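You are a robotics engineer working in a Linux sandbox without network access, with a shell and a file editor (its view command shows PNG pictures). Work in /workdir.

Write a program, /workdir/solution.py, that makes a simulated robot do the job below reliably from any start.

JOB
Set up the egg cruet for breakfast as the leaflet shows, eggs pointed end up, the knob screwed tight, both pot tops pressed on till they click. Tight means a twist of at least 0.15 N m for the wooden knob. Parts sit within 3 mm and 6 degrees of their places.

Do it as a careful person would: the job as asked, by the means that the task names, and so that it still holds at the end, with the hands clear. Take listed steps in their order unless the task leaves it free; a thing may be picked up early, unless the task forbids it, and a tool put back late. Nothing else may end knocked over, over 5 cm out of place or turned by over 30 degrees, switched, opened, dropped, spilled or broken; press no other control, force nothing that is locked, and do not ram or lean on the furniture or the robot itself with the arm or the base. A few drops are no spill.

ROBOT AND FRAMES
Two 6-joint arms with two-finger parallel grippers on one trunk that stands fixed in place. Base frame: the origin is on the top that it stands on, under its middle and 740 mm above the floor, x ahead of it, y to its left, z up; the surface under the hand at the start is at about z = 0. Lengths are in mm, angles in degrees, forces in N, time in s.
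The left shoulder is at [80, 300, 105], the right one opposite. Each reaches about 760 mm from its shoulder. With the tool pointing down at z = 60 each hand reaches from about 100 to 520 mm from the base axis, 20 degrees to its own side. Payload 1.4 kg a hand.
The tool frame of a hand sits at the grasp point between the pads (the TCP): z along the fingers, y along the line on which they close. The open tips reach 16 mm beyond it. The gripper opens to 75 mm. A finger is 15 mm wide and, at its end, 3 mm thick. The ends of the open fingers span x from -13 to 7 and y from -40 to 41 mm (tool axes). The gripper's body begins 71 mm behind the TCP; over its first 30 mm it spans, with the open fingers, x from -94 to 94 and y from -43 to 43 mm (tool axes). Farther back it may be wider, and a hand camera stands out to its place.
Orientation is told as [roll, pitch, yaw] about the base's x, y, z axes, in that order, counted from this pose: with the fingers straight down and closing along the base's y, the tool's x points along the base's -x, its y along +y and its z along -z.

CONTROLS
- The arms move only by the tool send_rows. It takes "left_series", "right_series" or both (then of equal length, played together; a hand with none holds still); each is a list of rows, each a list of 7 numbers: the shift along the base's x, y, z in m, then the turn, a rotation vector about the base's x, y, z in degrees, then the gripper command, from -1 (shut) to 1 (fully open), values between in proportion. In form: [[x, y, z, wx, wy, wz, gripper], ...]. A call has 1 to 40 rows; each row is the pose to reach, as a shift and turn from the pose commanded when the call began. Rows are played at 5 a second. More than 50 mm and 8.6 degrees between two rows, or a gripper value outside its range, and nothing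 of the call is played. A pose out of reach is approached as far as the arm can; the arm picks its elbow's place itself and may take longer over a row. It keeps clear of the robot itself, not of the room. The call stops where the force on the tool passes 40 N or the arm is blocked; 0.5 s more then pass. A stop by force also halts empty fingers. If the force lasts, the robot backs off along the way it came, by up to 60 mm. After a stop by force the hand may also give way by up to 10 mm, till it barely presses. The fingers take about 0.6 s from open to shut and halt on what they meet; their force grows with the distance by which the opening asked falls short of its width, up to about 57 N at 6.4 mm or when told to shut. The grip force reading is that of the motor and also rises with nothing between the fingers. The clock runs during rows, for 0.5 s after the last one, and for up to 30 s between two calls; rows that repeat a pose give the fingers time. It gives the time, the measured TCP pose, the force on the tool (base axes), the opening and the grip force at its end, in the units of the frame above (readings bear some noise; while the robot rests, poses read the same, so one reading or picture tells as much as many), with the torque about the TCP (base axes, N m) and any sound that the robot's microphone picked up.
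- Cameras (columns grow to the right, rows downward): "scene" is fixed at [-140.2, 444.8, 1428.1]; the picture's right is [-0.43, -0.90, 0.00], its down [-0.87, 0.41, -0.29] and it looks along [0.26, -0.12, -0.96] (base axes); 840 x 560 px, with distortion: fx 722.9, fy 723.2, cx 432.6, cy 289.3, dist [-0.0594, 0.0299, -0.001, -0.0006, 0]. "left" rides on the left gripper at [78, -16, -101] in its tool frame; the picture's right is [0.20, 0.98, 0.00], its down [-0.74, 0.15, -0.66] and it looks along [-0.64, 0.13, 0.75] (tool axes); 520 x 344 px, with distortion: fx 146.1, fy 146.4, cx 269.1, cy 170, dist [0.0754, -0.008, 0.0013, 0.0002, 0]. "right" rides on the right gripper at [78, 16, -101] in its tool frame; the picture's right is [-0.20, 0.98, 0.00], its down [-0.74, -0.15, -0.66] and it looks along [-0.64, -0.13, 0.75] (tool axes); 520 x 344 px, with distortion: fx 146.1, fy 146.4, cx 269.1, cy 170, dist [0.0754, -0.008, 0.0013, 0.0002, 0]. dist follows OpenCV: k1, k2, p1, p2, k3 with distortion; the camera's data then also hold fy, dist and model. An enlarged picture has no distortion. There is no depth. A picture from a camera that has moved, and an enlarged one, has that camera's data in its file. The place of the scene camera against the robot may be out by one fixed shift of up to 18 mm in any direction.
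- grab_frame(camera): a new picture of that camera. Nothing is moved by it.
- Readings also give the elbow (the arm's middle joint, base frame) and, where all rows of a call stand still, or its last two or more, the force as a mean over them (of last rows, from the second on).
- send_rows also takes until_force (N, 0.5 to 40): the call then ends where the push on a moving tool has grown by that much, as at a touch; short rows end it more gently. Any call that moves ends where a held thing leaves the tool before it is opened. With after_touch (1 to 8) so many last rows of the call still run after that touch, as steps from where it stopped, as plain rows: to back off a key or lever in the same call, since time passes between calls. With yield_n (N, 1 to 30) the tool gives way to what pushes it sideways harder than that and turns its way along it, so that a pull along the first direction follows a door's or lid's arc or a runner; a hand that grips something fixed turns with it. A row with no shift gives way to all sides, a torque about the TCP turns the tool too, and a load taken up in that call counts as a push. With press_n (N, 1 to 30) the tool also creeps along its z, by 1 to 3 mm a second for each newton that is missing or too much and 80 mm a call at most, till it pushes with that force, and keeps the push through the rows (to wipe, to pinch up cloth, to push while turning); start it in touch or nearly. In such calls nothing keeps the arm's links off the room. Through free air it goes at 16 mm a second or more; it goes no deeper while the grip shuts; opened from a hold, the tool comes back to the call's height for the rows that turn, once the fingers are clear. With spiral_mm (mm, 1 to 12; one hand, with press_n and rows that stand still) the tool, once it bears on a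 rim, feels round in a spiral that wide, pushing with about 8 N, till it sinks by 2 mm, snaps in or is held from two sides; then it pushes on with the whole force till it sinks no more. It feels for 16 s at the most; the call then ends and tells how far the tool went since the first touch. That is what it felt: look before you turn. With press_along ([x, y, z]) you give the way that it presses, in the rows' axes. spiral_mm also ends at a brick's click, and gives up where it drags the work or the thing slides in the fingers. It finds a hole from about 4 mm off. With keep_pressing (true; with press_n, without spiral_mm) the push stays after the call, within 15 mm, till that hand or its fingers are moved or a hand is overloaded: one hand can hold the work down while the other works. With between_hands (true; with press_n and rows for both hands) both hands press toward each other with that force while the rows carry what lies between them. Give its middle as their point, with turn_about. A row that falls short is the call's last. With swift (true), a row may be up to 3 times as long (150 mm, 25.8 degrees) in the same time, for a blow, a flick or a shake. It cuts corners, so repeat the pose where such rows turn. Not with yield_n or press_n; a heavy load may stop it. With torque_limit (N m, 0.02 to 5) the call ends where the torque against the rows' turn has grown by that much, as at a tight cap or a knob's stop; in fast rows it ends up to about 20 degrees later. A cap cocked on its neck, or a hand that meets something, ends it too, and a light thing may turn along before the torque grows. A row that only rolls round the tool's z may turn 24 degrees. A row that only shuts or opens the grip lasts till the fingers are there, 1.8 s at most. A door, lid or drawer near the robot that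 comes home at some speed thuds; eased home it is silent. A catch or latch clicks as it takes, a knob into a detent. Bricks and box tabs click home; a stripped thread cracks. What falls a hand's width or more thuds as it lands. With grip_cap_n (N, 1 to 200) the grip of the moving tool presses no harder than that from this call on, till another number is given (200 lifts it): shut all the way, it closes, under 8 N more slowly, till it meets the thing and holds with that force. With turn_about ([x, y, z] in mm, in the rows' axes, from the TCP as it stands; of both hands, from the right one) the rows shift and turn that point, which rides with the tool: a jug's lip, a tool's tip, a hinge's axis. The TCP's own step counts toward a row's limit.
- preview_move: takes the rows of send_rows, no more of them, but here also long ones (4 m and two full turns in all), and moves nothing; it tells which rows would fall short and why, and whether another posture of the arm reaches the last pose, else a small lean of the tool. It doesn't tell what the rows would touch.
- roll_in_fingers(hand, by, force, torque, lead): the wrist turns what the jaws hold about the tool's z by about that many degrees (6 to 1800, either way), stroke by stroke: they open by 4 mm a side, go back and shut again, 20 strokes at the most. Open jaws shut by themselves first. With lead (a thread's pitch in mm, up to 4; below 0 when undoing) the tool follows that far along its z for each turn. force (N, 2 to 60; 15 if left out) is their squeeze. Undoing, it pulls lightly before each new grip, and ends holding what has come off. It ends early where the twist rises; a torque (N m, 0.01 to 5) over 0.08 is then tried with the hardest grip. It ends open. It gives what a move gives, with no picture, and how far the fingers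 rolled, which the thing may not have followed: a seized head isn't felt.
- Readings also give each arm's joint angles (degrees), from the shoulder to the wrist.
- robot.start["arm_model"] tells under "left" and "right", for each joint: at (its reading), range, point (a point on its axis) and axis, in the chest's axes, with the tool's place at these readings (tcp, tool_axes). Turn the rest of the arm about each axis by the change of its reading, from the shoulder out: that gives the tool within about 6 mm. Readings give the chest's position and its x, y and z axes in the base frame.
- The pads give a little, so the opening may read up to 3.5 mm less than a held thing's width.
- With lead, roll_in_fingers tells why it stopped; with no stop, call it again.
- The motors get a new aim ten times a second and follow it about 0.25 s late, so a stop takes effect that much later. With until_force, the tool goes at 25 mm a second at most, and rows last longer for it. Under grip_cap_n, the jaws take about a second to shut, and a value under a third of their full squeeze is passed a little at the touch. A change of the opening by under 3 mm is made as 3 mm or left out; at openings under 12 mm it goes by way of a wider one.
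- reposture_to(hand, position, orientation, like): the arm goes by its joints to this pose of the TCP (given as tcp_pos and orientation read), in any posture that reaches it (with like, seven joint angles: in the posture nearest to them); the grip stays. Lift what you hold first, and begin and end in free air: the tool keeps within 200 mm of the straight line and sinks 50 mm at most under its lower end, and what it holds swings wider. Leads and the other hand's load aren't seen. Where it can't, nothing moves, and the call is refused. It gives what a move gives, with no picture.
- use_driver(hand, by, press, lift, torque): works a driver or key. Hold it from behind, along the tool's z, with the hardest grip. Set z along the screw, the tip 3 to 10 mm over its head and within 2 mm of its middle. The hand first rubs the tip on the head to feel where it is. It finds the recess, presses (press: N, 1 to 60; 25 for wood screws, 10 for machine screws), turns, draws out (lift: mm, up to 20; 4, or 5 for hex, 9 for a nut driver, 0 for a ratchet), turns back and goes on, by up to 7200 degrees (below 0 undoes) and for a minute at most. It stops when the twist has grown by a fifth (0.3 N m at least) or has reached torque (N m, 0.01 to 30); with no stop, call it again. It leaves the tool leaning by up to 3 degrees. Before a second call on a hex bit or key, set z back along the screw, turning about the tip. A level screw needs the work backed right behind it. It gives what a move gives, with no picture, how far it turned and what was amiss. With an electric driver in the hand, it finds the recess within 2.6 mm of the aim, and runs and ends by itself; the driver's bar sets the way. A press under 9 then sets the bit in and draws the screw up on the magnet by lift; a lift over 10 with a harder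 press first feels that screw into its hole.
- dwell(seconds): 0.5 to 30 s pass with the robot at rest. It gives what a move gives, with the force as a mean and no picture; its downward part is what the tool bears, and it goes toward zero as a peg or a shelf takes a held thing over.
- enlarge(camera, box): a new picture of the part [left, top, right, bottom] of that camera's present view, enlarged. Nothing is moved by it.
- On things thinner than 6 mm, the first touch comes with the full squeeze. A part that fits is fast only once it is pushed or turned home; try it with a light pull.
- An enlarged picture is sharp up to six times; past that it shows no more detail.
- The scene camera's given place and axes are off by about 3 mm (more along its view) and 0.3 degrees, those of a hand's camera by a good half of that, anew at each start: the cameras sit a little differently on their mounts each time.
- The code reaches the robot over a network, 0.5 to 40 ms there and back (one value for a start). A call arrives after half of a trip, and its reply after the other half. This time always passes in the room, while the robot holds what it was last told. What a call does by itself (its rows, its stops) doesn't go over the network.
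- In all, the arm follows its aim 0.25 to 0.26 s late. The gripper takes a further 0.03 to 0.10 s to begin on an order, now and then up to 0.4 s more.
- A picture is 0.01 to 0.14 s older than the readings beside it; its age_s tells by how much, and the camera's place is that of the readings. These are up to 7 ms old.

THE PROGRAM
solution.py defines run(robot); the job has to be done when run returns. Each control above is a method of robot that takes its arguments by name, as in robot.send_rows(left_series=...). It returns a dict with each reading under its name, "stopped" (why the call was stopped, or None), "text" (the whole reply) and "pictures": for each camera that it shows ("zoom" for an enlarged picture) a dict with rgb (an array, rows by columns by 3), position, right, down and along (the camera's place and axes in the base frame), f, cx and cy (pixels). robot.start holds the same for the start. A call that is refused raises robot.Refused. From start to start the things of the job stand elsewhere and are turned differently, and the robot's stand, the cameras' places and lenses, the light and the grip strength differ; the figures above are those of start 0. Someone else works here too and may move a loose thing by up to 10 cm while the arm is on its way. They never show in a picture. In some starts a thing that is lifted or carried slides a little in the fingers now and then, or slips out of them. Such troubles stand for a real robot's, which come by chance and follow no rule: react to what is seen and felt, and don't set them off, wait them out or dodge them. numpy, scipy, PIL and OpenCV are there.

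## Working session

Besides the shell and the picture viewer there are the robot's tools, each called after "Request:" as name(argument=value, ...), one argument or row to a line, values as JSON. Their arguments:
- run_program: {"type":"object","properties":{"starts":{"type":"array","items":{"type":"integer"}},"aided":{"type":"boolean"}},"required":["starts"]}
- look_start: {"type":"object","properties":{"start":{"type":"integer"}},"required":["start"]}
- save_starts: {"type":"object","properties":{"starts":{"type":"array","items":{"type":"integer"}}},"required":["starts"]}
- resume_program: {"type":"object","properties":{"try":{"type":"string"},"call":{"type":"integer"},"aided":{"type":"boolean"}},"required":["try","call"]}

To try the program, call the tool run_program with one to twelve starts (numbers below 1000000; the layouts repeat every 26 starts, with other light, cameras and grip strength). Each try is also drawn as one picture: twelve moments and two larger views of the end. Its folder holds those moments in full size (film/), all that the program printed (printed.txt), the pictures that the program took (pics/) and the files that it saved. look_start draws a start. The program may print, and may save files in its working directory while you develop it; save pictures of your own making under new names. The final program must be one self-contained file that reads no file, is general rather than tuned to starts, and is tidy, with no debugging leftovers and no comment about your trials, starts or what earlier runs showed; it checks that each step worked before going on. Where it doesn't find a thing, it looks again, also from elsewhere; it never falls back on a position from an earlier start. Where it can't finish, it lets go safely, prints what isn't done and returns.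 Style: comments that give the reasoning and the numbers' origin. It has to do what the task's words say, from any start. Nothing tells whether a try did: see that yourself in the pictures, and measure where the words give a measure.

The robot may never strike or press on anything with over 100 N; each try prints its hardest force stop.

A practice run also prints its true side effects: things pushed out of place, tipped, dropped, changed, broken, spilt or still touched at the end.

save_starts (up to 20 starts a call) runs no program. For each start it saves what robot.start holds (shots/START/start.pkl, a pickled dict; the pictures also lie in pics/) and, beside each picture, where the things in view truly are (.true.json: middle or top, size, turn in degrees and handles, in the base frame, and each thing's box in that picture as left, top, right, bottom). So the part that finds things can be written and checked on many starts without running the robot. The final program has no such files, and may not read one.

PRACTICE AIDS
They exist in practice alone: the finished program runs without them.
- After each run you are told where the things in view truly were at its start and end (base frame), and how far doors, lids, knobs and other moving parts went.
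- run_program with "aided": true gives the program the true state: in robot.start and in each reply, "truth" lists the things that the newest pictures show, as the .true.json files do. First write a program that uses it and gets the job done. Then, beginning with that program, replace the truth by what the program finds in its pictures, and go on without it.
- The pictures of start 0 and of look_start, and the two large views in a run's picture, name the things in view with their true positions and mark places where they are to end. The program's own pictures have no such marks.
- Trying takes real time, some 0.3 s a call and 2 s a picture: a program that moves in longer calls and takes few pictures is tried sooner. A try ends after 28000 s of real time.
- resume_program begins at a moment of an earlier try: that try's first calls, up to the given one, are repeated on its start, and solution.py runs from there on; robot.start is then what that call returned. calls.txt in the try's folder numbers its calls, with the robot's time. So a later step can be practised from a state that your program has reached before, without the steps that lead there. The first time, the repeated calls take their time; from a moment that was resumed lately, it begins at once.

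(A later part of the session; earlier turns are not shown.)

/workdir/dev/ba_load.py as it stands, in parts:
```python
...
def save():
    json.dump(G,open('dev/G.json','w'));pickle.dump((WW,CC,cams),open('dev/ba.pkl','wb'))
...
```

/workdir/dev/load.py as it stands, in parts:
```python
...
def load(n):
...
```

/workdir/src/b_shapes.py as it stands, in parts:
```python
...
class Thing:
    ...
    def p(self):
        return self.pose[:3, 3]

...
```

```bash
cd /workdir && cat src/f_bench.py
```

```text
# ---------------------------------------------------------------- what lies on the table

# In the order of searching: what is large or has a colour of its own comes first and explains edges away for the rest.
WANTED = {"base": 1, "tray": 2, "leaflet": 1, "block": 1, "cup": 4, "egg": 4, "gallery": 1, "column": 1, "pot": 2,
          "top": 2, "knob": 1, "spoon": 4}
# These are only in the way, and are not missed if they can't be made out.
SCENERY = ("nest", "leaflet")
# Two of a kind, and which of their colour figures is the greater for the second: brightness or yellowness.
PAIRS = {"pot": ("pepper", "salt", 0), "top": ("silver", "gold", 2)}
# By how many degrees a part may turn in the fingers between two looks, about the tool's axes. An egg's turn hardly shows.
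LOOSENESS = {"egg": (0.1, 0.1, 0.0), "gallery": (0.7, 3.0, 2.0), "spoon": (3.0, 3.0, 3.0)}
# Pictures don't tell how these are turned about their own axis. A spoon seen from the front looks the same within
# 5 degrees; the hole that it came from tells better.
SPINLESS = ROUND + ("spoon",)


def resting_doubt(thing, mm, close=False):
    """A thing that stands on something known can only be off along the table, and in its turn if that shows.

    Just how a fallen part lies can only be told from a `close` picture.
    """
    spin = min(130 / np.abs(thing.R @ size_of(thing.kind))[:2].max(), 3.0)
    if thing.kind in LYING and tilt_of(thing.pose) > 3:
        return mm * np.array([1, 1, 0.6 * close, spin * close, spin * close, spin])
    return mm * np.array([1, 1, 0, 0, 0, spin * (thing.kind not in SPINLESS)])


def gauge(arm, picture):
    """Finds how the held part sits in the fingers, unless the picture shows it just as before.

    A bright part mirrors what it nears, and edges behind it then pass for its own. So only the first three
    pictures of a grip count, and they count together, as the part stays while the background changes.
    """
    picture = copy.copy(picture)
    picture.camera = Thing("camera", arm.mount)
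    part, hand = Thing(arm.held.kind, arm.in_hand), Thing("hand", solids=hand_solids(arm.width), margin=0.5)
    doubt = np.eye(6)
    doubt[:3, 3:] = np.radians(np.cross(np.eye(3), part.p)).T
    doubt *= (1.0, 0.3, 1.0) + LOOSENESS.get(part.kind, (0.7, 3.0, 0.0))
    if part.kind == "spoon":
        doubt[:, 3:] = doubt[:, 3:] @ part.R * (1, 1, 0)
    part.doubt = doubt / 1000
    unmoved = fit([picture], [part], [hand], [part], (0.8,))
    part.doubt = doubt * (4 if unmoved < 0.3 else 1.5)
    hunt([picture], part, [hand])
    arm.held.score, arm.held.count = max(part.score, unmoved), part.count
    say("  held %.2f %.2f" % (unmoved, part.score), "SLID" * int(part.score > unmoved + 0.15 and len(arm.album) > 0), change(arm.in_hand, part.pose), arm.width)  #DEV
    if part.score > unmoved + 0.15 or not arm.album:
        arm.album, arm.in_hand = [], part.pose
    if len(arm.album) < 3:
        arm.album.append(picture)
        part.pose, part.doubt = arm.in_hand, doubt
        fit(arm.album, [part], [hand], [part], (3.0, 2.5, 1.5, 0.8))
        arm.in_hand = part.pose
    arm.held.pose = arm.tool @ arm.in_hand


def middle_of(kind, pose):
    return carry(pose, extent(kind)).mean(0)


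def alike(find, known):
    """Whether a find is too near a known thing of its kind, or too like its counterpart in colour, to be another one."""
    kind = find.kind
    return (norm(middle_of(kind, find.pose) - middle_of(kind, known.pose)) < 0.8 * np.median(size_of(kind))
            or kind in PAIRS and abs(find.colour - known.colour)[PAIRS[kind][2]] < 0.25)


class Bench:
    """The arms and the things, kept up to date with the cameras."""

    def __init__(self, robot):
        self.robot = robot
        self.arms = [Arm(robot, hand) for hand in SIDE]
        self.stand, self.table = Thing("stand", margin=5.0), Thing("table")
        self.eye = Thing("camera", camera_pose(robot.start["pictures"]["scene"]))
        # The grippers are grey, and every camera sees one: a hand's sees its palm, the scene camera both backs.
        palm, back = grid(range(-60, 10, 5), range(-35, 36, 5), -66), grid(range(-60, -25, 4), range(-20, 21, 4), range(-200, -70, 10))
        greys = {arm.hand: carry(arm.tool, palm) for arm in self.arms}
        greys["scene"] = np.concatenate([carry(arm.tool, back) for arm in self.arms])
        self.gains = {name: Picture(data, Thing("camera", camera_pose(data))).balance(greys[name])
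                      for name, data in robot.start["pictures"].items()}
        self.parts = [Thing(kind, name=name) for kind, number in WANTED.items() for name in PAIRS.get(kind, [kind] * number)[:number]]
        for part in self.parts:
            part.known = False
        self.vacated, self.shunned, self.ring_shades = [], [], []
        self.busy, self.tight = (None, None), False

    @property
    def things(self):
        return [t for t in self.parts if t.root.known]

    @property
    def missing(self):
        return [t for t in self.parts if not t.known and t.kind not in SCENERY]

    def all(self, kind):
        return [t for t in self.things if kind in (t.kind, t.name)]

    def one(self, kind):
        return next(t for t in self.parts if kind in (t.kind, t.name))

    def other(self, arm):
        return self.arms[arm is self.arms[0]]

    def perch(self, thing):
        """A seat just where the thing is now."""
        host, depth = (thing.seat.host, thing.seat.depth) if thing.seat else (self.table, 0.0)
        return Seat(host, inv(host.pose) @ thing.pose, depth)

    def holes(self):
        """The block's holes, for a spoon with its hollow toward the robot."""
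        return [Seat(self.one("block"), frame((0, y, 76.0 - COLLAR)), COLLAR) for y in (-75, -25, 25, 75)]

    def steps(self):
        """The leaflet, picture by picture: a part's name and its seats."""
        base, white = self.one("base"), RING_X * np.sign(np.median(self.ring_shades or [1.0]))
        yield "column", [Seat(base, shift(Z, PLATE), ROD_TOP - PLATE)]
        yield "cup", [Seat(base, frame(p), 13.0) for p in grid((PEG_XY, -PEG_XY), (PEG_XY, -PEG_XY), PLATE)]
        yield "salt", [Seat(base, frame((white, 0, PLATE)), 9.2)]
        yield "pepper", [Seat(base, frame((-white, 0, PLATE)), 9.2)]
        yield "silver", [Seat(self.one("salt"), shift(Z, 46.0), 8.0)]
        yield "gold", [Seat(self.one("pepper"), shift(Z, 46.0), 8.0)]
        yield "egg", [Seat(cup, shift(Z, 25.5), 19.5) for cup in self.parts if cup.kind == "cup"]
        yield "gallery", [Seat(base, shift(Z, 96.0), ROD_TOP - 96.0)]
        yield "knob", [Seat(base, shift(Z, KNOB_HOME), ROD_TOP - KNOB_HOME)]
        yield "spoon", [Seat(self.one("gallery"), turn(Z, 90.0 * k) @ frame((-SLOT_X, 0, 6.0 - COLLAR)), COLLAR) for k in range(4)]

    def racks(self, part):
        """The empty seats in which a part that can't stand by itself may wait."""
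        if part.kind == "spoon":
            seats = dict(self.steps())["spoon"] + self.holes()
            seats = [Seat(s.host, s.local @ turn(Z, way), s.depth) for s in seats for way in (0.0, 180.0)]
        else:
            seats = [Seat(nest, np.eye(4), 12.0) for nest in self.all("nest") if part.kind == "egg"]
        return [s for s in seats if self.vacant(s, part)]

    def vacant(self, seat, part):
        return all(t is part or norm(t.p - seat.pose[:3, 3]) > 20 for t in self.all(part.kind))

    def floor(self, points):
        """The points set down on the table, a tray or the base's plate."""
        points = points * (1, 1, 0)
        for thing in self.all("tray") + self.all("base"):
            inside = (np.abs(thing.local(points)) < extent(thing.kind)[1])[..., :2].all(-1)
            points = points + inside[..., None] * Z * (PLATE if thing.kind == "base" else TRAY_FLOOR)
        return points

    def lose(self, thing):
        say("LOST", thing.name, thing.p, thing.score, thing.count)  #DEV
        self.vacated.append((thing.kind, thing.pose))
        if thing.kind == "tray" or thing.root.kind == "nest":
            # Nests are part of their tray and too faint to be found, but for the eggs in them.
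            self.parts = [t for t in self.parts if t.kind != "nest" or any(egg.root is t for egg in self.all("egg") if egg is not thing)]
        thing.known, thing.seat, thing.parent = False, None, None

    def picture(self, name, camera, box=None):
        if box is None:
            return Picture(self.robot.grab_frame(camera=name)["pictures"][name], camera, self.gains[name])
        return Picture(self.robot.enlarge(camera=name, box=box)["pictures"]["zoom"], camera, self.gains[name])

    def remoteness(self, points):
        """How far points are outside the likely zone: around trays and base, and around where a missing thing last was."""
        zones = [(t.p, 350) for t in self.all("tray") + self.all("base")]
        zones += [(np.array([330, y, 0]), 350) for y in (-330, 0, 330) if len(zones) < 3]
        zones += [(t.p, 150) for t in self.missing if t.p.any()]
        return np.maximum(np.min([norm((points - centre)[..., :2], axis=-1) - radius for centre, radius in zones], axis=0), 0)

    def scan(self, name, whole, cells, screens, thorough):
        """Searches table cells for the missing things: large ones in a camera's whole picture, the rest in enlarged tiles."""
        around = TABLE[(cKDTree(cells).query(TABLE)[0] < 120) & whole.holds(whole.project(TABLE))]
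        for kind in LARGE:
            self.recognise(kind, name, whole, [(whole, around)], screens, thorough)
        if name == "scene" or self.missing:
            cells = cells[thorough | (self.remoteness(cells) == 0)]
            tiles = [(self.picture(name, whole.camera, box), some) for box, some in tiles_over(whole, cells)]
            if name == "scene":
                self.align_eye([whole] + [tile for tile, _ in tiles], screens)
            for kind in [k for k in WANTED if k not in LARGE]:
                self.recognise(kind, name, whole, tiles, screens, thorough)

    def candidates(self, part, tilts, tiles, screens):
        """Where the tiles seem to show the part, with all that sits in it; the most convincing first."""
        kind, size = part.kind, size_of(part.kind).max()
        riders = [t for t in self.parts if t.seat and t.root is part]
        solids = part.solids + [s.carried(inv(part.pose) @ t.pose) for t in riders for s in t.solids]
        # What has gone astray may also sit in a seat.
        seats = [s for s in dict(self.steps()).get(part.name, []) if self.vacant(s, part)] + self.racks(part)
        seats = [s for s in seats if s.host.root.known and any(k == kind for k, _ in self.vacated)]
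        hits, tried = [], []
        for picture, cells in tiles:
            # The leaflet stands behind the base; elsewhere, walls and doors look much like it.
            cells = self.floor(cells[(kind != "leaflet") | (norm(cells - self.one("base").p - 200 * X, axis=1) < 160)])
            hits += [(*hit, None, picture) for tilt in tilts for hit in search(picture, kind, solids, tilt, cells)]
            hits += [(1.0, s.pose, s, picture) for s in seats if picture.holds(picture.project(s.pose[:3, 3]), 30)]
        for score, pose, seat, picture in sorted(hits, key=lambda hit: -hit[0]):
            if score < 0.15 or len(tried) > WANTED[kind] * len(tilts) + len(seats) + 8:
                break
            thing = Thing(kind, pose, solids=solids)
            body = thing.skin(max(4.0, size // 20))
            body = thing.world(0.7 * body + 0.3 * body.mean(0))
            if any(norm(change(t.pose, pose) / np.repeat((size, 250), 3)) < 0.25 for t in tried):
                continue
            seen = picture.shows(body + 3 * Z, screens)
            taken = not seat and kind != "tray" and any((t.distance(body + 3 * Z) < -0.5).mean() > 0.06 for t in self.things)
            if seen.mean() < 0.3 or taken:
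                continue
            thing.seat, thing.colour = seat, np.median(picture.colours(body[seen]), axis=0)
            if riders or suits(kind, thing.colour):
                thing.doubt = resting_doubt(thing, 1.0 if seat else 4.0) + (0, 0, 6.0 * (kind in LARGE), 0, 0, 0)
                self.rate(thing, picture, screens, (2.0, 1.2, 0.8))
                tried.append(thing)
        return sorted(tried, key=lambda t: -t.score)

    def rate(self, thing, picture, screens, blur):
        """Fits a find and scores it, about 1 for a true one. Edges that are hidden or belong to a known thing prove nothing."""
        fit([picture], [thing], screens, [thing], blur)
        edges, explained = Edges(picture, [thing], screens), cKDTree(Edges(picture, self.things + [self.stand], [], 2.0).pixels)
        new = (explained.query(edges.pixels)[0] > 2.0).sum() / max(len(Edges(picture, [thing], []).owner), 20)
        thing.score = (thing.score + edges.weakest_support()) * min(1.0, new / 0.6) if new else 0.0

    def recognise(self, kind, name, whole, tiles, screens, thorough):
        """Searches for the missing things of one kind. A `thorough` search takes less for granted and accepts more."""
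        wanted = [t for t in self.parts if t.kind == kind and not t.known]
        astray = [pose for k, pose in self.vacated if k == kind]
        if not wanted or (kind == "leaflet" and not self.all("base")):
            return
        # Only the knob is laid out on its side, and spoons stand in their block; what has gone astray may lie anyhow.
        tilts = {"leaflet": (30,), "spoon": ()}.get(kind, (0,)) + LYING.get(kind, ()) * bool(thorough or astray or kind == "knob")
        screens, close_ups = screens + self.things, []
        found = [t for t in self.candidates(wanted[0], tilts, tiles, screens) if t.score > 0.55][:len(wanted) * len(tilts) + 3]
        first = {t: t.score for t in found}  #DEV
        for thing in found:
            if kind not in LARGE:
                # Only a closer picture tells a standing part from a lying one, or from a chance pattern.
                points = thing.world(thing.skin(4.0))
                close = next((p for p in close_ups if p.holds(p.project(points), 20).all()), None)
                close_ups.append(close or self.picture(name, whole.camera, close_box(whole, points)))
                thing.doubt = resting_doubt(thing, 2.0, True) + np.array([0, 0, 1.5, 4, 4, 0]) * bool(astray and not thing.seat)
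                self.rate(thing, close_ups[-1], screens, (4.0, 2.5, 1.5, 0.8))
            thing.score -= self.remoteness(thing.p) / 1000 + 0.05 * (kind in LYING and tilt_of(thing.pose) > 30)
            if kind == "tray" and self.all("base"):
                # The trays flank the base; the grain of a wooden table can look like one farther off.
                thing.score -= max(norm(thing.p - self.one("base").p) - 400, 0) / 1000
            thing.score -= 0.15 * sum(norm(change(pose, thing.pose) * (1, 1, 1, 0.3, 0.3, 0.3)) < 12 for pose in astray)
        found.sort(key=lambda t: -t.score)
        if found:  #DEV
            say("cand", kind, *[f'{first[t]:.2f}>{t.score:.2f}@{t.p[0]:.0f},{t.p[1]:.0f}/{tilt_of(t.pose):.0f}' for t in found])  #DEV
            self.robot.cands(kind, found, len(wanted))  #DEV
        for thing in found:
            if wanted and thing.score > (0.62 if thorough else 0.75) and not any(alike(thing, t) for t in self.all(kind)):
                self.adopt(wanted.pop(0), thing)
        if kind in PAIRS and not wanted and not any(t.seat for t in self.all(kind)):
            *names, telling = PAIRS[kind]
            for thing, label in zip(sorted(self.all(kind), key=lambda t: t.colour[telling]), names):
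                thing.name = label

    def adopt(self, part, found):
        """Takes a find for a missing part. What sits in the part has moved with it."""
        upright, pose = tilt_of(found.pose) < 5, found.pose
        if upright:
            pose = frame(middle_of(part.kind, pose) - middle_of(part.kind, np.eye(4))) @ turn(Z, yaw_of(pose))
        if not found.seat:
            lowest = carry(pose, np.concatenate([s.start for s in part.solids]))[:, 2].min()
            pose = shift(Z, self.floor(middle_of(part.kind, pose))[2] - lowest * (part.kind in LYING) - pose[2, 3] * (part.kind in LARGE)) @ pose
        if part.kind == "tray":
            for thing in [t for t in self.things if found.distance(t.p + 2 * Z) < 0 and t.root.p[2] < 1]:
                thing.pose = shift(Z, TRAY_FLOOR) @ thing.pose
        if part.kind in ("base", "block") and part.R[:, 0] @ pose[:3, 0] < 0:
            pose = pose @ turn(Z, 180.0)
        move = pose @ inv(part.pose)
        for rider in [t for t in self.parts if t.root is part]:
            rider.pose = move @ rider.pose
        part.known, part.seat, part.colour, part.doubt = True, found.seat, found.colour, resting_doubt(part, 2.5)
        if part.kind == "egg" and tilt_of(pose) < 60 and not part.seat:
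            nest = Thing("nest", frame(self.floor(part.world(20 * Z))), (2.5, 2.5, 0, 0, 0, 0))
            self.parts = [t for t in self.parts if t.kind != "nest" or norm(t.p - nest.p) > 30] + [nest]
            part.seat, part.doubt = Seat(nest, inv(nest.pose) @ pose, 12.0), part.doubt * (not upright)
        if part.kind == "block" and not any(k == "spoon" for k, _ in self.vacated):
            for spoon, hole in zip([t for t in self.missing if t.kind == "spoon"], self.holes()):
                spoon.known, spoon.seat, spoon.pose, spoon.doubt = True, hole, hole.pose, resting_doubt(spoon, 1.0)

    def align_eye(self, pictures, screens):
        """Fits the scene camera to the known things.

        At first it sets the frame itself, but its given height may be 18 mm off; how large the things look tells by how much.
        Later the hands know better, and it shows what has been moved meanwhile.
        """
        loose = [t for t in self.things if not t.seat and all(arm.held is not t for arm in self.arms)]
        if loose and self.arms[0].sightings:
            self.eye.doubt = np.array([10.0, 10.0, 10.0, 0.4, 0.4, 0.4])
            fit(pictures, loose, screens + self.things, [self.eye], (10, 7, 5, 3, 2))
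            say("recheck", *[f'{t.name}{t.score:.2f}' for t in loose])  #DEV
            for thing in loose:
                if thing.count > 30 and thing.score < 0.2 and thing.kind not in SCENERY:
                    self.lose(thing)
        elif loose and not self.eye.doubt.any():
            self.eye.doubt = np.array([0, 0, 10.0, 0.2, 0.2, 0])
            for thing in self.things:
                thing.doubt, thing.parent = resting_doubt(thing, 10.0), thing.seat and thing.root
            fit(pictures, loose, screens + self.things, [self.eye] + loose, (5, 3, 2, 1.2, 0.8))
            for thing in self.things:
                thing.doubt = resting_doubt(thing, 1.5)
            say("eye", self.eye.p - self.robot.start["pictures"]["scene"]["position"], np.array([t.score for t in loose]))  #DEV

    def find_fingers(self, arm):
        """The camera sits some millimetres off its given place; the open fingers show by how much."""
        camera = Thing("camera", arm.mount, (2.5, 2.5, 2.5, 0, 0, 0))
        whole = Picture(self.robot.start["pictures"][arm.hand], camera)
        close = self.picture(arm.hand, camera, box_around(whole, grid((-10, 8), (-50, 50), (20, -15)), 90))
        roots = Thing("hand", solids=[box(40, 70, -40, -22, at=(-30, 0, 0))])
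        if fit([close], fingertips(arm.width), [roots], [camera], (8, 6, 4, 3, 2, 1, 0.7)) > 0.55:
            arm.mount = camera.pose
            return True
        return False

    def look(self, arm, *details):
        """Fits the camera's pose, the things in view and the held one to a new picture, and notes what has gone.

        Each of the details, a set of points, gets an enlarged picture too. Returns the pictures and what hides things.
        """
        self.robot.state(self, "look", arm.hand, details)  #DEV
        camera, held = arm.camera(), arm.held
        wide = self.picture(arm.hand, camera)
        hand = Thing("hand", solids=hand_solids(arm.width), margin=0.5)
        screens = [hand, self.stand, self.other(arm).body(self.other(arm).q)] + [held] * bool(held)
        things = [t for t in self.things if t not in (held, self.other(arm).held)]
        for thing in things + screens:
            thing.parent = camera if thing in (held, hand) else thing.seat and thing.root
        expected = camera.pose

        def attempt(swivel, blur=(3.0, 2.0, 1.0)):
            camera.pose = frame(arm.tool[:3, 3], rot(swivel)) @ frame(-arm.tool[:3, 3]) @ expected
            hand.pose = camera.pose @ inv(arm.mount)
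            if held:
                held.pose = hand.pose @ arm.in_hand
            return fit([wide], things, screens, [camera], blur) if blur else 0.0

        attempt(np.zeros(3), ())
        bare, novice = not things or len(Edges(wide, things, screens).owner) < 100, len(arm.sightings) < 3
        if not bare and (novice or attempt(np.zeros(3)) < 0.45):
            attempt(np.zeros(3), ())
            swivels = [np.zeros(3)] + swivel_search(wide, things, screens, arm.tool[:3, 3], 8.0 if novice else 2.0)
            if attempt(max(swivels, key=attempt)) < 0.25 and novice:
                raise Lost(f"the {arm.hand} camera does not show what it should")
        pictures = [wide] + [self.picture(arm.hand, camera, box_around(wide, points, 120)) for points in details]
        score = 0  #DEV
        if things:
            fit(pictures, things, screens, [camera] + things, (3.0, 2.0, 1.2, 0.8) if details else (2.0, 1.2, 0.8))
            score = sum(t.score * t.count for t in things) / max(sum(t.count for t in things), 1)  #DEV
            arm.learn(camera)
        for thing in things:
            # Halved certainty, since the things' errors are not independent; and never quite certain.
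            thing.doubt = np.minimum(thing.doubt, np.maximum(2 * np.sqrt(np.diag(thing.covariance)), resting_doubt(thing, 0.5)))
        say("look", arm.hand, "%.2f" % score, "BARE" * bare, "cam", change(expected @ inv(arm.mount), arm.tool), *[f'{t.name}{t.score:.2f}/{t.count:.0f}' for t in things if t.count > 12 and t.score < 0.35])  #DEV
        if held:
            gauge(arm, pictures[-1])
        self.robot.fitted(pictures, things + [held] * bool(held), screens)  #DEV
        self.compare_rings(wide, screens + things)
        for thing in sorted(things, key=lambda t: t.seat is not None):
            if thing.root.known and thing.count > 12 and thing.score < 0.28 and norm(thing.p - camera.p) < 380:
                self.second_look(arm.hand, wide, thing, screens + self.things)
            if thing.kind in ROUND and 30 < tilt_of(thing.pose) < 150:
                # Nothing shows how a lying part has rolled, so its y axis is kept level, for the jaws to close along.
                thing.pose = thing.pose @ turn(Z, np.degrees(np.arctan2(-thing.R[2, 1], -thing.R[2, 0])))
        return pictures, screens

    def second_look(self, name, wide, thing, screens):
        """A thing's edges were not where they should be: is it only a little off, too hidden to tell, or gone?"""
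        points = thing.world(thing.skin(6.0))
        if thing.kind in SCENERY or wide.shows(points, [s for s in screens if s.root is not thing]).mean() < 0.3:
            return
        pictures = [wide, self.picture(name, wide.camera, box_around(wide, points, 130))]
        placed = thing.seat and thing.root.kind == "base"
        double = Thing(thing.kind, thing.pose, resting_doubt(thing, 0.7 if placed else 4.0))
        hunt(pictures, double, [s for s in screens if s is not thing])
        thing.score = double.score
        say("  second look", thing.name, double.score, double.count, change(thing.pose, double.pose))  #DEV
        if double.count > 30 and double.score < (0.18 if placed else 0.3):
            self.lose(thing)
        elif not placed:
            move = double.pose @ inv(thing.pose)
            for rider in [thing] if thing.kind == "spoon" else [t for t in self.things if t.root is thing.root]:
                rider.pose = move @ rider.pose

    def compare_rings(self, picture, screens):
        """Notes how much lighter the ring on the base's +x side looks than the other; shine misleads a single picture."""
        base = self.one("base")
        rings = [base.world(skin(solid, 3.0)) + 0.6 * Z for solid in SHAPES["base"][3:5]]
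        seen = [picture.shows(ring, [s for s in screens if s is not base]) for ring in rings]
        if base.known and min(s.mean() for s in seen) > 0.4 and not any(pot.seat for pot in self.all("pot")):
            self.ring_shades.append(np.subtract(*[np.median(picture.colours(r[s])[:, 0]) for r, s in zip(rings, seen)]))
```

```bash
cd /workdir && cat src/d_arm.py src/e_scene.py
```

```text
# ---------------------------------------------------------------- the arms

def own_room(q):
    """How far the hand is from where the robot refuses to bring it nearer its own shoulder (fitted to preview_move)."""
    poses = chain(q)
    shoulder, elbow = poses[1][..., :3, 3], poses[2][..., :3, 3]
    lens, tips, palm = np.moveaxis(carry(poses[-1], [(78, 0, -101), (-30, 0, 19), (-34, 0, -57)]), -2, 0)
    along = np.clip(((lens - shoulder) * (elbow - shoulder)).sum(-1, keepdims=True) / UPPER ** 2, 0, 1)
    gaps = (lens - shoulder - along * (elbow - shoulder), lens - shoulder, tips - shoulder, palm - 87 * Z)
    return np.min([norm(gap, axis=-1) - least for gap, least in zip(gaps, (62, 72, 95, 131))], axis=0)


def rows_along(corners, speed=1.0):
    """Joint angles row by row along straight legs; `speed` 1 is 30 mm or 6.5 degrees a row, eased at both ends."""
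    fine = np.concatenate([np.linspace(a, b, 12) for a, b in zip(corners, corners[1:])])
    tools = chain(fine)[-1]
    steps = change(tools[:-1], tools[1:])
    way = np.r_[0, np.cumsum(np.max([norm(steps[:, :3], axis=1) / 30, norm(steps[:, 3:], axis=1) / 6.5,
                                     np.abs(np.diff(fine, axis=0)).max(1) / 9], axis=0) + 1e-9)] / speed
    strides = np.r_[0.3, 0.65, np.ones(max(int(way[-1] - 0.8), 0)), 0.6, 0.25]
    marks = np.cumsum(strides) / strides.sum() * way[-1]
    return np.stack([np.interp(marks, way, angles) for angles in fine.T], 1)


class Arm:
    """One arm, and how its true pose differs from its readings, as learnt from what its camera sees."""

    # How far off these may be at first: the foot's place and turn, the six joint zeros, the hand on the wrist.
    DOUBT = np.array([12, 12, 8, 0.6, 0.6, 0.6, 1.2, 1.2, 1.5, 2.5, 2.5, 3.0, 0.8, 0.8, 0.8, 0.2, 0.2, 0.2])
    # What no model foretells (degrees a joint): play in the gears, most in the first, and give under load.
    PLAY = np.array([0.2, 0.12, 0.15, 0.2, 0.2, 0.2])
    # Stiffness of the joints in N mm a degree, from how far they yielded while pressing.
    SPRINGS = np.array([1400, 1400, 1400, 350, 350, 350])

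    def __init__(self, robot, hand):
        self.robot, self.hand = robot, hand
        self.foot, self.heard = frame((60.0, 300.0 * SIDE[hand], 0.0)), ""
        self.note(robot.start)
        self.mount = inv(self.foot @ chain(self.q)[-1]) @ camera_pose(robot.start["pictures"][hand])
        self.errors, self.covariance, self.sightings = np.zeros(18), np.diag(self.DOUBT ** 2), []
        self.rest = np.eye(4)
        self.jaws, self.held, self.in_hand, self.album = 75.0, None, None, []

    def note(self, reply):
        def value(name):
            return np.array(reply[f"{self.hand}_{name}"], float)

        read = frame(value("tcp_pos"), Rotation.from_euler("xyz", value("orientation"), degrees=True).as_matrix())
        self.q = joints_for(inv(self.foot) @ read @ FINGERS_DOWN)
        self.width, self.force, self.torque = float(value("width")), value("force"), value("wrist_torque")
        self.reply = reply
        self.heard += str(reply.get("heard") or "")
        if reply.get("stopped") or reply.get("heard"):  #DEV
            say("  !!", self.hand, reply.get("stopped"), reply.get("heard"), self.width, self.force)  #DEV

    @property
    def clicked(self):
        return "snap" in self.heard or "click" in self.heard

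    def model(self, q, errors):
        return moved(self.foot, errors[..., :6]) @ chain(q + errors[..., 6:12])[-1] @ moved(np.eye(4), errors[..., 12:])

    def tool_at(self, q):
        return self.rest @ self.model(q, self.errors)

    @property
    def tool(self):
        return self.tool_at(self.q)

    def joints(self, tool):
        """The readings at which the tool is truly at this pose."""
        foot, wrist = self.rest @ moved(self.foot, self.errors[:6]), moved(np.eye(4), self.errors[12:])
        return joints_for(inv(foot) @ tool @ inv(wrist)) - self.errors[6:12]

    def slack(self, q):
        return np.minimum(slack(q), slack(q + self.errors[6:12]))

    def slopes(self, q):
        """The camera's poses at these readings, and how each of the errors moves them."""
        errors = self.errors + np.r_[np.zeros((1, 18)), 0.01 * np.eye(18)]
        cameras = self.model(q[:, None], errors) @ self.mount
        return cameras[:, 0], 100 * change(cameras[:, :1], cameras[:, 1:]).swapaxes(1, 2)

    def noise(self, slopes):
        play = slopes[..., 6:12] * self.PLAY
        return play @ play.swapaxes(-1, -2) + np.diag([0.4] * 3 + [0.08] * 3) ** 2

    def camera(self):
        slopes = self.slopes(self.q[None])[1][0]
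        return Thing("camera", self.tool @ self.mount, np.linalg.cholesky(slopes @ self.covariance @ slopes.T + self.noise(slopes)))

    def learn(self, camera):
        """Fits the errors to all sightings, one for each posture; what is left of the newest holds till the arm travels on."""
        self.sightings = [s for s in self.sightings if np.abs(s[0] - self.q).max() > 8] + [(self.q, camera.pose, camera.covariance)]
        q, seen, covariance = (np.array(column) for column in zip(*self.sightings))
        for step in range(4):
            cameras, slopes = self.slopes(q)
            whiten = inv(np.linalg.cholesky(4 * covariance + self.noise(slopes)))
            J, miss = whiten @ slopes, whiten @ change(cameras, seen)[..., None]
            trust = 1 / np.sqrt(1 + (step > 1) * (miss ** 2).sum(1, keepdims=True) / 15)
            J, miss = (J * trust).reshape(-1, 18), (miss * trust).ravel()
            self.covariance = inv(J.T @ J + np.diag(self.DOUBT ** -2.0))
            self.errors = self.errors + self.covariance @ (J.T @ miss - self.errors / self.DOUBT ** 2)
        self.rest = camera.pose @ inv(self.model(self.q, self.errors) @ self.mount)

    def body(self, q):
        """Rough hulls of upper arm, forearm and hand at these readings."""
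        poses = [self.foot @ pose for pose in chain(q)]
        ball = 52 * unit(grid(*[(-1, 0, 1)] * 3))
        limbs = [Hull(np.r_[ball + a[:3, 3], ball + b[:3, 3]]) for a, b in zip(poses[1:4], poses[2:5])]
        return Thing("arm", solids=limbs + [Hull(carry(poses[-1], hand_points(75)))], margin=10.0)

    def play(self, path, **options):
        """Sends joint angles as rows, counted from the readings, so that the sag under the command is kept.

        Returns False if the call was stopped. 20 rows a call stay under half a turn, as a rotation vector must.
        """
        tools = chain(np.vstack([self.q, path]))[-1]
        for k in range(0, len(tools) - 1, 20):
            steps = change(tools[k], tools[k + 1:k + 21])
            rows = np.c_[steps[:, :3] / 1000, steps[:, 3:], np.full(len(steps), self.jaws / 37.5 - 1)]
            self.note(self.robot.send_rows(**{f"{self.hand}_series": rows.round(6).tolist()}, **options))
            if self.held and "left the tool" in str(self.reply["stopped"]):
                raise Slipped(f"the {self.held.name} has slipped out")
            if self.reply["stopped"]:
                return False
        return True

    def set_jaws(self, opening, **options):
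        self.jaws = float(np.clip(opening, 0, 75))
        self.play([self.q] * 2, **options)

    def line(self, target, stride=10.0, **options):
        """A straight move, `stride` mm a row, slowing at its end. A small correction lands best as one row."""
        start = self.tool
        way = change(start, target)
        rows = max(norm(way[:3]) / stride, norm(way[3:]) / 5)
        strides = np.r_[np.ones(int(rows) + 1), [0.5, 0.25] * int(norm(way[:3]) > 4)]
        return self.play(self.joints(moved(start, np.outer(np.cumsum(strides) / strides.sum(), way))), **options)

    def settle(self, target):
        """Comes down on a nearby pose from 6 mm above it, the first joint always from the same side.

        The joints stick and the gears have play; arriving alike each time, they also err alike.
        """
        start = self.tool
        way = change(start, shift(Z, 6.0) @ target)
        rows = int(max(norm(way[:3]) / 10, norm(way[3:]) / 5)) + 2
        lead = moved(start, np.outer(np.arange(1, rows + 1) / rows, way))
        path = self.joints(np.r_[lead, shift(Z, (6, 5, 3.7, 2.5, 1.3, 0.4, 0)) @ target])
        path[rows - 1:rows + 2, 0] += (0.7, 0.35, 0.1)
        return self.play(path)

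    def rise(self, by, stride=10.0, **options):
        return self.line(shift(Z, by) @ self.tool, stride, **options)

    def levers(self):
        """How many mm the tool rises for a radian of each joint."""
        return (chain(self.q + np.degrees(1e-3) * np.eye(6))[-1][:, 2, 3] - chain(self.q)[-1][2, 3]) * 1e3

    def give(self):
        """How many mm the tool yields to a newton from below."""
        return np.radians(self.levers() ** 2 / self.SPRINGS).sum()

    def pressing(self, newtons):
        """The change of the joints' aims that presses straight down. Merely aiming lower would also push the soft arm's hand outward."""
        return -newtons * self.levers() / self.SPRINGS

    def nudge(self, by, rows):
        return self.play(self.q + np.outer(np.sin(np.pi / 2 * np.arange(1, rows + 1) / rows), by))

    def bear(self, newtons):
        return self.nudge(self.pressing(newtons), int(abs(newtons) / 2.5) + 1)
# ---------------------------------------------------------------- searching pictures

LARGE = ("base", "tray", "leaflet", "block")
ROUND = ("column", "cup", "egg", "nest", "pot", "top", "knob")
# The tilts at which a part comes to rest when it is not standing, worked out from its outline.
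LYING = {"column": (93,), "cup": (80, 180), "egg": (92,), "pot": (90,), "top": (90, 180), "knob": (90,),
         "spoon": (90, -90), "gallery": (161,)}
# Wide bounds on `Picture.colours`, lower and upper, for the things that may look so. Bare metal mirrors the trays.
PALETTE = {
    ("tray",): ((-1.5, 0.05, -0.05), (0.4, 0.6, 0.4)),
    ("block",): ((-1.5, 0.08, 0.16), (0.5, 0.7, 1.0)),
    ("leaflet",): ((-0.3, -0.08, -0.12), (1.5, 0.2, 0.2)),
    ("egg",): ((-0.9, 0.15, 0.12), (0.9, 0.8, 0.8)),
    ("cup",): ((-1.6, -3.0, -0.25), (0.5, -0.1, 0.2)),
    ("knob",): ((-3.0, 0.03, -0.15), (-0.35, 0.6, 0.4)),
    ("top", "silver"): ((-0.85, -0.14, -0.18), (1.5, 0.27, 0.4)),
    ("top", "gold"): ((-1.1, -0.05, 0.35), (1.5, 0.5, 3.0)),
    ("column", "spoon"): ((-1.6, -0.2, -0.2), (1.5, 0.45, 0.5)),
    ("base", "gallery", "pot"): ((-3.0, -0.12, -0.2), (1.5, 0.27, 0.27)),
}
CELL = 24.0
TABLE = grid(np.arange(-24, 560, CELL), np.arange(-720, 721, CELL), 0)


def suits(kind, colours):
    return np.any([((colours > low) & (colours < high)).all(-1) for kinds, (low, high) in PALETTE.items() if kind in kinds], axis=0)


def box_around(picture, points, least):
    """The part of a picture that holds the points: of the picture's shape, and at least `least` pixels wide."""
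    pixels = np.clip(picture.project(points), 0, picture.size)
    size = picture.size * min(1.0, max(least / picture.size[0], *(1.15 * np.ptp(pixels, axis=0) / picture.size)))
    corner = np.clip((pixels.min(0) + pixels.max(0) - size) / 2, 0, picture.size - size)
    return np.r_[corner, corner + size].astype(int).tolist()


def close_box(picture, points):
    """A box around the points that gives up to 3.5 pixels a mm; enlarging is sharp up to six times."""
    scale = picture.f[0] / picture.camera.local(points)[:, 2].mean()
    return box_around(picture, points, picture.size[0] * max(scale / 3.5, 1 / 6))


def tiles_over(picture, cells):
    """Boxes to enlarge, with the table cells that each shows whole, at about 1.2 pixels a mm."""
    if not len(cells):
        return
    scale = picture.f[0] / np.median(picture.camera.local(cells)[:, 2])
    size = picture.size * np.clip(scale / 1.2, 1 / 6, 0.6)
    corners = grid(*[np.linspace(0, 1, 21)] * 2) * (picture.size - size)
    pixels = np.clip(picture.project(cells[:, None] + grid((-36, 36), (-36, 36), (0, 50))), 0, picture.size)
    shows = ((pixels.min(1) >= corners[:, None] - 1) & (pixels.max(1) <= corners[:, None] + size + 1)).all(-1)
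    while shows.sum(1).max() > 2:
        best = np.argmax(shows @ (1 / np.sqrt(shows.sum(0) + 1)))
        yield np.r_[corners[best], corners[best] + size].astype(int).tolist(), cells[shows[best]]
        shows[:, shows[best]] = False


@functools.lru_cache(maxsize=None)
def extent(kind):
    return np.array([np.min([s.low for s in SHAPES[kind]], axis=0), np.max([s.high for s in SHAPES[kind]], axis=0)])


def size_of(kind):
    return np.ptp(extent(kind), axis=0)


@functools.lru_cache(maxsize=None)
def resting(kind, tilt):
    """The pose of a thing that rests at this tilt with its middle over the origin."""
    pose = turn(Y, float(tilt))
    if tilt and kind in LYING:
        pose[:3, 3] = -carry(pose, extent(kind)).mean(0)
        pose[2, 3] -= carry(pose, np.concatenate([s.start for s in SHAPES[kind]]))[:, 2].min()
    return pose


def search(picture, kind, solids, tilt, cells):
    """Slides a thing's outline over the table cells in every turn. Returns the best scores and their poses."""
    size = size_of(kind).max()
    around = cells[:, None] + grid(*[np.linspace(-1, 1, 5) * max(size / 4, 14)] * 2, 12)
    cells = cells[suits(kind, picture.colours(around)).sum(1) > 2]
    if not len(cells):
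        return []
    step = 6.0 if kind in LARGE else 2.0
    period = 360 if tilt % 180 or solids != SHAPES[kind] else 0 if kind in ROUND else 90 if kind == "gallery" else 180
    yaws = np.linspace(0, period, int(np.radians(period) * size / 3 / step) + 1, endpoint=False)
    offsets = grid(*[np.arange(step - CELL, CELL, 2 * step) / 2] * 2, 0)
    span = min(np.median(norm(cells - picture.camera.p, axis=1)) / 7, 100 * step)
    patches = np.unique(np.round(cells[:, :2] / span), axis=0, return_inverse=True)[1].ravel()
    hits = []
    for patch in range(patches.max() + 1):
        spots = (cells[patches == patch, None] + offsets).reshape(-1, 3)
        middle = spots.mean(0)
        scale = picture.f[0] / picture.camera.local(middle)[2]
        slides = np.float32(np.c_[np.ones(len(spots)), picture.project(spots) - picture.project(middle), spots - middle])
        scores = np.zeros((len(yaws), len(spots)))
        for k, yaw in enumerate(yaws):
            probe = Thing(kind, frame(middle) @ turn(Z, yaw) @ resting(kind, tilt), solids=solids)
            edges = Edges(picture, [probe], [], max(size * scale / 14, 2.0))
            if len(edges.owner) > 15:
                # Perspective makes the outline grow and shear as it slides.
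                points = np.vstack([edges.world(), middle])
                flow = picture.project(points + np.eye(3)[:, None]) - picture.project(points)
                effects = [edges.pixels, *np.eye(2)[:, None] + 0 * edges.pixels, *flow[:, :-1] - flow[:, -1:]]
                pixels = np.tensordot(slides, np.float32(effects), 1)
                scores[k] = edges.support(pixels, 2 if step * scale < 3.5 else 3) * min(1.0, len(edges.owner) / 30)
        for _ in range(5 if kind == "tray" else 3):
            k, i = np.unravel_index(np.argmax(scores), scores.shape)
            hits.append((scores[k, i], frame(spots[i]) @ turn(Z, yaws[k]) @ resting(kind, tilt)))
            # A tray is nearly square and fits two of its own edges crosswise too, so both turns stay in the running.
            rivals = (np.abs(wrap(yaws - yaws[k], 180.0)) < 45) | (kind != "tray")
            scores[np.ix_(rivals, norm(spots - spots[i], axis=1) < size / 2)] = 0.0
    return hits
```

```bash
cd /workdir && sed -n 1,6p runs/032_start201/calls.txt | cut -c1-300; cat runs/032_start201/printed.txt; cat dev/rec.py dev/m_full.py dev/m_drop.py; ls runs/032_start201/pics | wc -l; ls runs/032_start201/pics | head; df -h /workdir | tail -1
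```

```text
1 2.0 s send_rows
2 3.9 s send_rows
3 8.8 s send_rows
4 9.9 s send_rows
5 13.1 s send_rows
6 13.1 s grab_frame
Setback: the right hand does not come to its mark
Setback: the right hand does not come to its mark
Setback: the right hand does not come to its mark
Setback: the right hand does not come to its mark
The cruet is set up.

import pickle as _pk, time as _time, base64 as _b64, zlib as _zl
np.set_printoptions(precision=2,suppress=True,linewidth=250)
_say=open('say.txt','w');_REC=[]
def say(*a):
    print(_REC[0]._n-1 if _REC else 0,*[round(float(x),2) if isinstance(x,(float,np.floating)) else x for x in a],file=_say,flush=True)
def _thing(t,T):
    s=t.seat
    return dict(kind=t.kind,name=t.name,pose=t.pose,doubt=t.doubt,extra={k:v for k,v in vars(t).items() if k not in('kind','name','pose','doubt','solids','parent','seat')},
                seat=s and (T.index(s.host) if s.host in T else -1,s.local,s.depth))
def dump_state(b):
    T=b.parts
    return dict(things=[_thing(t,T) for t in T],arms=[dict({k:v for k,v in vars(a).items() if k not in('robot','reply','held','album')},held=T.index(a.held) if a.held else None) for a in b.arms],
                more={k:(('T',v.pose,v.doubt) if isinstance(v,Thing) else v) for k,v in vars(b).items() if k in KEEP})
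KEEP=('eye','stand','vacated','shunned','ring_shades','tight')
def load_state(b,S,pose=False):
    b.parts=[Thing(d['kind'],d['pose'],d['doubt'],name=d['name']) for d in S['things']]
    for t,d in zip(b.parts,S['things']):
        vars(t).update(d['extra'])
        if d['seat']: t.seat=Seat(b.parts[d['seat'][0]] if d['seat'][0]>=0 else b.stand,*d['seat'][1:])
    for a,d in zip(b.arms,S['arms']):
        vars(a).update({k:v for k,v in d.items() if pose or k not in('q','width','force','torque')});a.held=None if d['held'] is None else b.parts[d['held']]
    for k,v in S['more'].items():
        if isinstance(v,tuple) and v[0]=='T': getattr(b,k).pose,getattr(b,k).doubt=v[1:]
        else: setattr(b,k,v)
class Rec:
    """development only: records calls and replies"""
    def __init__(self, robot):
        self._r=robot; self.start=robot.start; self.Refused=robot.Refused; self._f=open('log.pkl','wb'); self._s=open('states.pkl','wb'); self._n=0; self.tag=''
        self._put('start',{},robot.start);_REC.append(self)
        if STATE:
            P={c:self.grab_frame(camera=c) for c in('scene','left','right')};self.start=dict(self.dwell(seconds=.5),pictures={c:r['pictures'][c] for c,r in P.items()})
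    def _put(self,name,kw,r):
        d={k:v for k,v in r.items() if k!='pictures'}
        d['pictures']={c:{k:v for k,v in p.items() if k!='rgb'} for c,p in (r.get('pictures') or {}).items()}
        _pk.dump((self._n,name,kw,d,self.tag),self._f); self._f.flush(); self._n+=1
    def state(self,b,what,*args):
        _pk.dump((self._n-1,what,args,dump_state(b)),self._s);self._s.flush()
    def cands(self,kind,found,n):
        _pk.dump((self._n-1,'cands',(kind,n),[(t.score,t.colour,t.pose.copy()) for t in found]),self._s)
    def fitted(self,pictures,things,screens):
        _pk.dump((self._n-1,'fitted',(len(pictures),pictures[0].camera.pose,screens[0].pose),[(t.kind,t.pose,t.name,t.score,t.count) for t in things]),self._s);self._s.flush()
    def __getattr__(self,name):
        def call(**kw):
            assert self._n<1900,'too long'
            r=getattr(self._r,name)(**kw); self._put(name,kw,r); return r
        return call
def run(robot):
    import traceback,resource
    robot=Rec(robot);job=Job(robot)
    try:
        if STATE: load_state(job,STATE);job.work(Lost() if job.missing else None)
        else: job.assemble()
        job.finish()
    except Exception: say(traceback.format_exc());print('CRASH')
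    robot.state(job,'bring','end');say("cpu",_time.process_time(),resource.getrusage(0).ru_maxrss//1024,"MB")
class Clumsy(Job):
    """practice only: lets parts go in mid air, and mislays the base in its own mind, to try the recovery"""
    def follow(s,arm,corners):
        if arm.held and arm.held.kind in s.drops:
            s.drops.remove(arm.held.kind);name=arm.held.name
            arm.play(rows_along(corners,.7)[:s.rng.integers(3,9)]);say('DROP',name,(arm.tool@arm.in_hand)[:3,3])
            arm.set_jaws(arm.width+12);arm.set_jaws(0.);arm.rest=np.eye(4)
            raise Slipped(f'the {name} has slipped out')
        Job.follow(s,arm,corners)
    def place(s,move):
        if move.thing.kind==s.shove:
            s.shove=None;b=s.one('base');a=s.rng.uniform(2,4.3);d=s.rng.uniform(30,90)
            m=moved(b.pose,np.array([d*np.cos(a),d*np.sin(a),0,0,0,s.rng.uniform(-20,20)]))@inv(b.pose);say('SHOVE',change(b.pose,m@b.pose))
            for t in s.parts:
                if t.root is b: t.pose=m@t.pose
            move=plan(s,move.thing,move.goal)._replace(seat=move.goal)
        Job.place(s,move)
def run(robot):
    import traceback,resource
    robot=Rec(robot);job=Clumsy(robot);job.rng=rng=np.random.default_rng(int(abs(sum(robot.start['pictures']['scene']['position']))*100))
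    job.drops=[k for k in GRIPS if rng.random()<(.7 if k=='spoon' else .35)];job.shove=rng.choice(['cup','pot','egg','column',None,None,None,None]);say('DROPS',job.drops,job.shove)
    try:
        job.assemble()
        job.finish()
    except Exception: say(traceback.format_exc());print('CRASH')
    robot.state(job,'bring','end');say("cpu",_time.process_time(),resource.getrusage(0).ru_maxrss//1024,"MB")
1270
000_left.json
000_left.png
000_right.json
000_right.png
000_scene.json
000_scene.png
007_scene.json
007_scene.png
008_zoom.json
008_zoom.png
/dev/vda        252G   10G   72G  13% /
```

```bash
cd /workdir && cat runs/032_start201/pics/000_right.json; echo; python - <<'E'
import json,glob,numpy as np
fs=sorted(glob.glob('runs/032_start201/pics/*_right.json'),key=lambda f:int(f.split('/')[-1].split('_')[0]))
P=[(int(f.split('/')[-1].split('_')[0]),np.array(json.load(open(f))['position'])) for f in fs]
i=0
while i<len(P):
    j=i
    while j+1<len(P) and np.linalg.norm(P[j+1][1]-P[i][1])<12: j+=1
    if j-i>=6: print([(n,p.round(1).tolist()) for n,p in P[i:j+1]])
    i=j+1
E
```

```text
{"position": [322.1, -280.9, 224.5], "right": [0.2033, 0.9791, -0.0018], "down": [0.7525, -0.1551, 0.64], "along": [0.6264, -0.1315, -0.7684], "f": 146.1, "cx": 269.1, "cy": 170.0, "fy": 146.4, "dist": [0.0754, -0.008, 0.0013, 0.0002, 0], "model": "radial", "age_s": 0.021}
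[(446, [104.0, -191.7, 117.6]), (449, [104.8, -192.3, 118.1]), (452, [104.9, -192.4, 118.1]), (455, [104.9, -192.4, 118.1]), (458, [104.9, -192.4, 118.1]), (461, [104.9, -192.4, 118.1]), (464, [104.9, -192.4, 118.1]), (467, [104.9, -192.4, 118.1])]
[(477, [-67.2, -178.8, 116.1]), (480, [-67.2, -178.8, 116.1]), (483, [-67.2, -178.8, 116.1]), (486, [-67.2, -178.8, 116.1]), (489, [-67.2, -178.8, 116.1]), (492, [-67.2, -178.9, 116.0]), (495, [-67.2, -178.9, 116.0]), (498, [-67.2, -178.9, 116.0])]
[(508, [125.8, -109.2, 107.1]), (511, [125.4, -109.5, 107.0]), (514, [125.4, -109.6, 107.0]), (517, [125.4, -109.6, 107.0]), (520, [125.4, -109.6, 107.0]), (523, [125.4, -109.6, 107.0]), (526, [125.4, -109.6, 107.0]), (529, [125.4, -109.6, 107.1])]
[(539, [-82.8, -126.8, 107.0]), (542, [-81.8, -126.9, 107.3]), (545, [-81.8, -126.9, 107.3]), (548, [-81.8, -126.8, 107.3]), (551, [-81.8, -126.8, 107.3]), (554, [-81.8, -126.8, 107.3]), (558, [-81.8, -126.8, 107.4]), (561, [-81.8, -126.8, 107.4])]
```

```bash
cd /workdir && python - <<'E'
from PIL import Image
import glob
ns=[446,447,477,478,508,509,539,540]
ims=[Image.open(glob.glob(f'runs/032_start201/pics/{n:03d}_*.png')[0]).resize((520,344)) for n in ns]
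fs=sorted(glob.glob('runs/032_start201/pics/*_right.png'),key=lambda f:int(f.split('/')[-1].split('_')[0]))
more=[f for f in fs if 562<int(f.split('/')[-1].split('_')[0])<600][:4];print(more)
ims+=[Image.open(f) for f in more]
W=Image.new('RGB',(520*4,344*3))
for i,m in enumerate(ims): W.paste(m,(i%4*520,i//4*344))
W.resize((1560,774)).save('dev/v/a.png')
E
sed -n 436,475p runs/032_start201/calls.txt | tr '\n' ';'
```

```text
['runs/032_start201/pics/568_right.png', 'runs/032_start201/pics/571_right.png', 'runs/032_start201/pics/575_right.png', 'runs/032_start201/pics/578_right.png']
436 535.7 s send_rows;437 535.8 s grab_frame;438 535.9 s enlarge;439 536.8 s send_rows;440 536.8 s grab_frame;441 536.9 s enlarge;442 537.8 s send_rows;443 537.8 s grab_frame;444 538.0 s enlarge;445 538.9 s send_rows;446 538.9 s grab_frame;447 539.0 s enlarge;448 539.9 s send_rows;449 539.9 s grab_frame;450 540.1 s enlarge;451 541.0 s send_rows;452 541.0 s grab_frame;453 541.1 s enlarge;454 542.0 s send_rows;455 542.0 s grab_frame;456 542.1 s enlarge;457 543.0 s send_rows;458 543.0 s grab_frame;459 543.1 s enlarge;460 544.0 s send_rows;461 547.8 s send_rows;462 552.8 s send_rows;463 556.9 s send_rows;464 556.9 s grab_frame;465 556.9 s enlarge;466 559.7 s send_rows;467 559.8 s grab_frame;468 559.8 s enlarge;469 560.8 s send_rows;470 560.8 s grab_frame;471 560.9 s enlarge;472 561.7 s send_rows;473 561.7 s grab_frame;474 561.7 s enlarge;475 562.5 s send_rows;
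```

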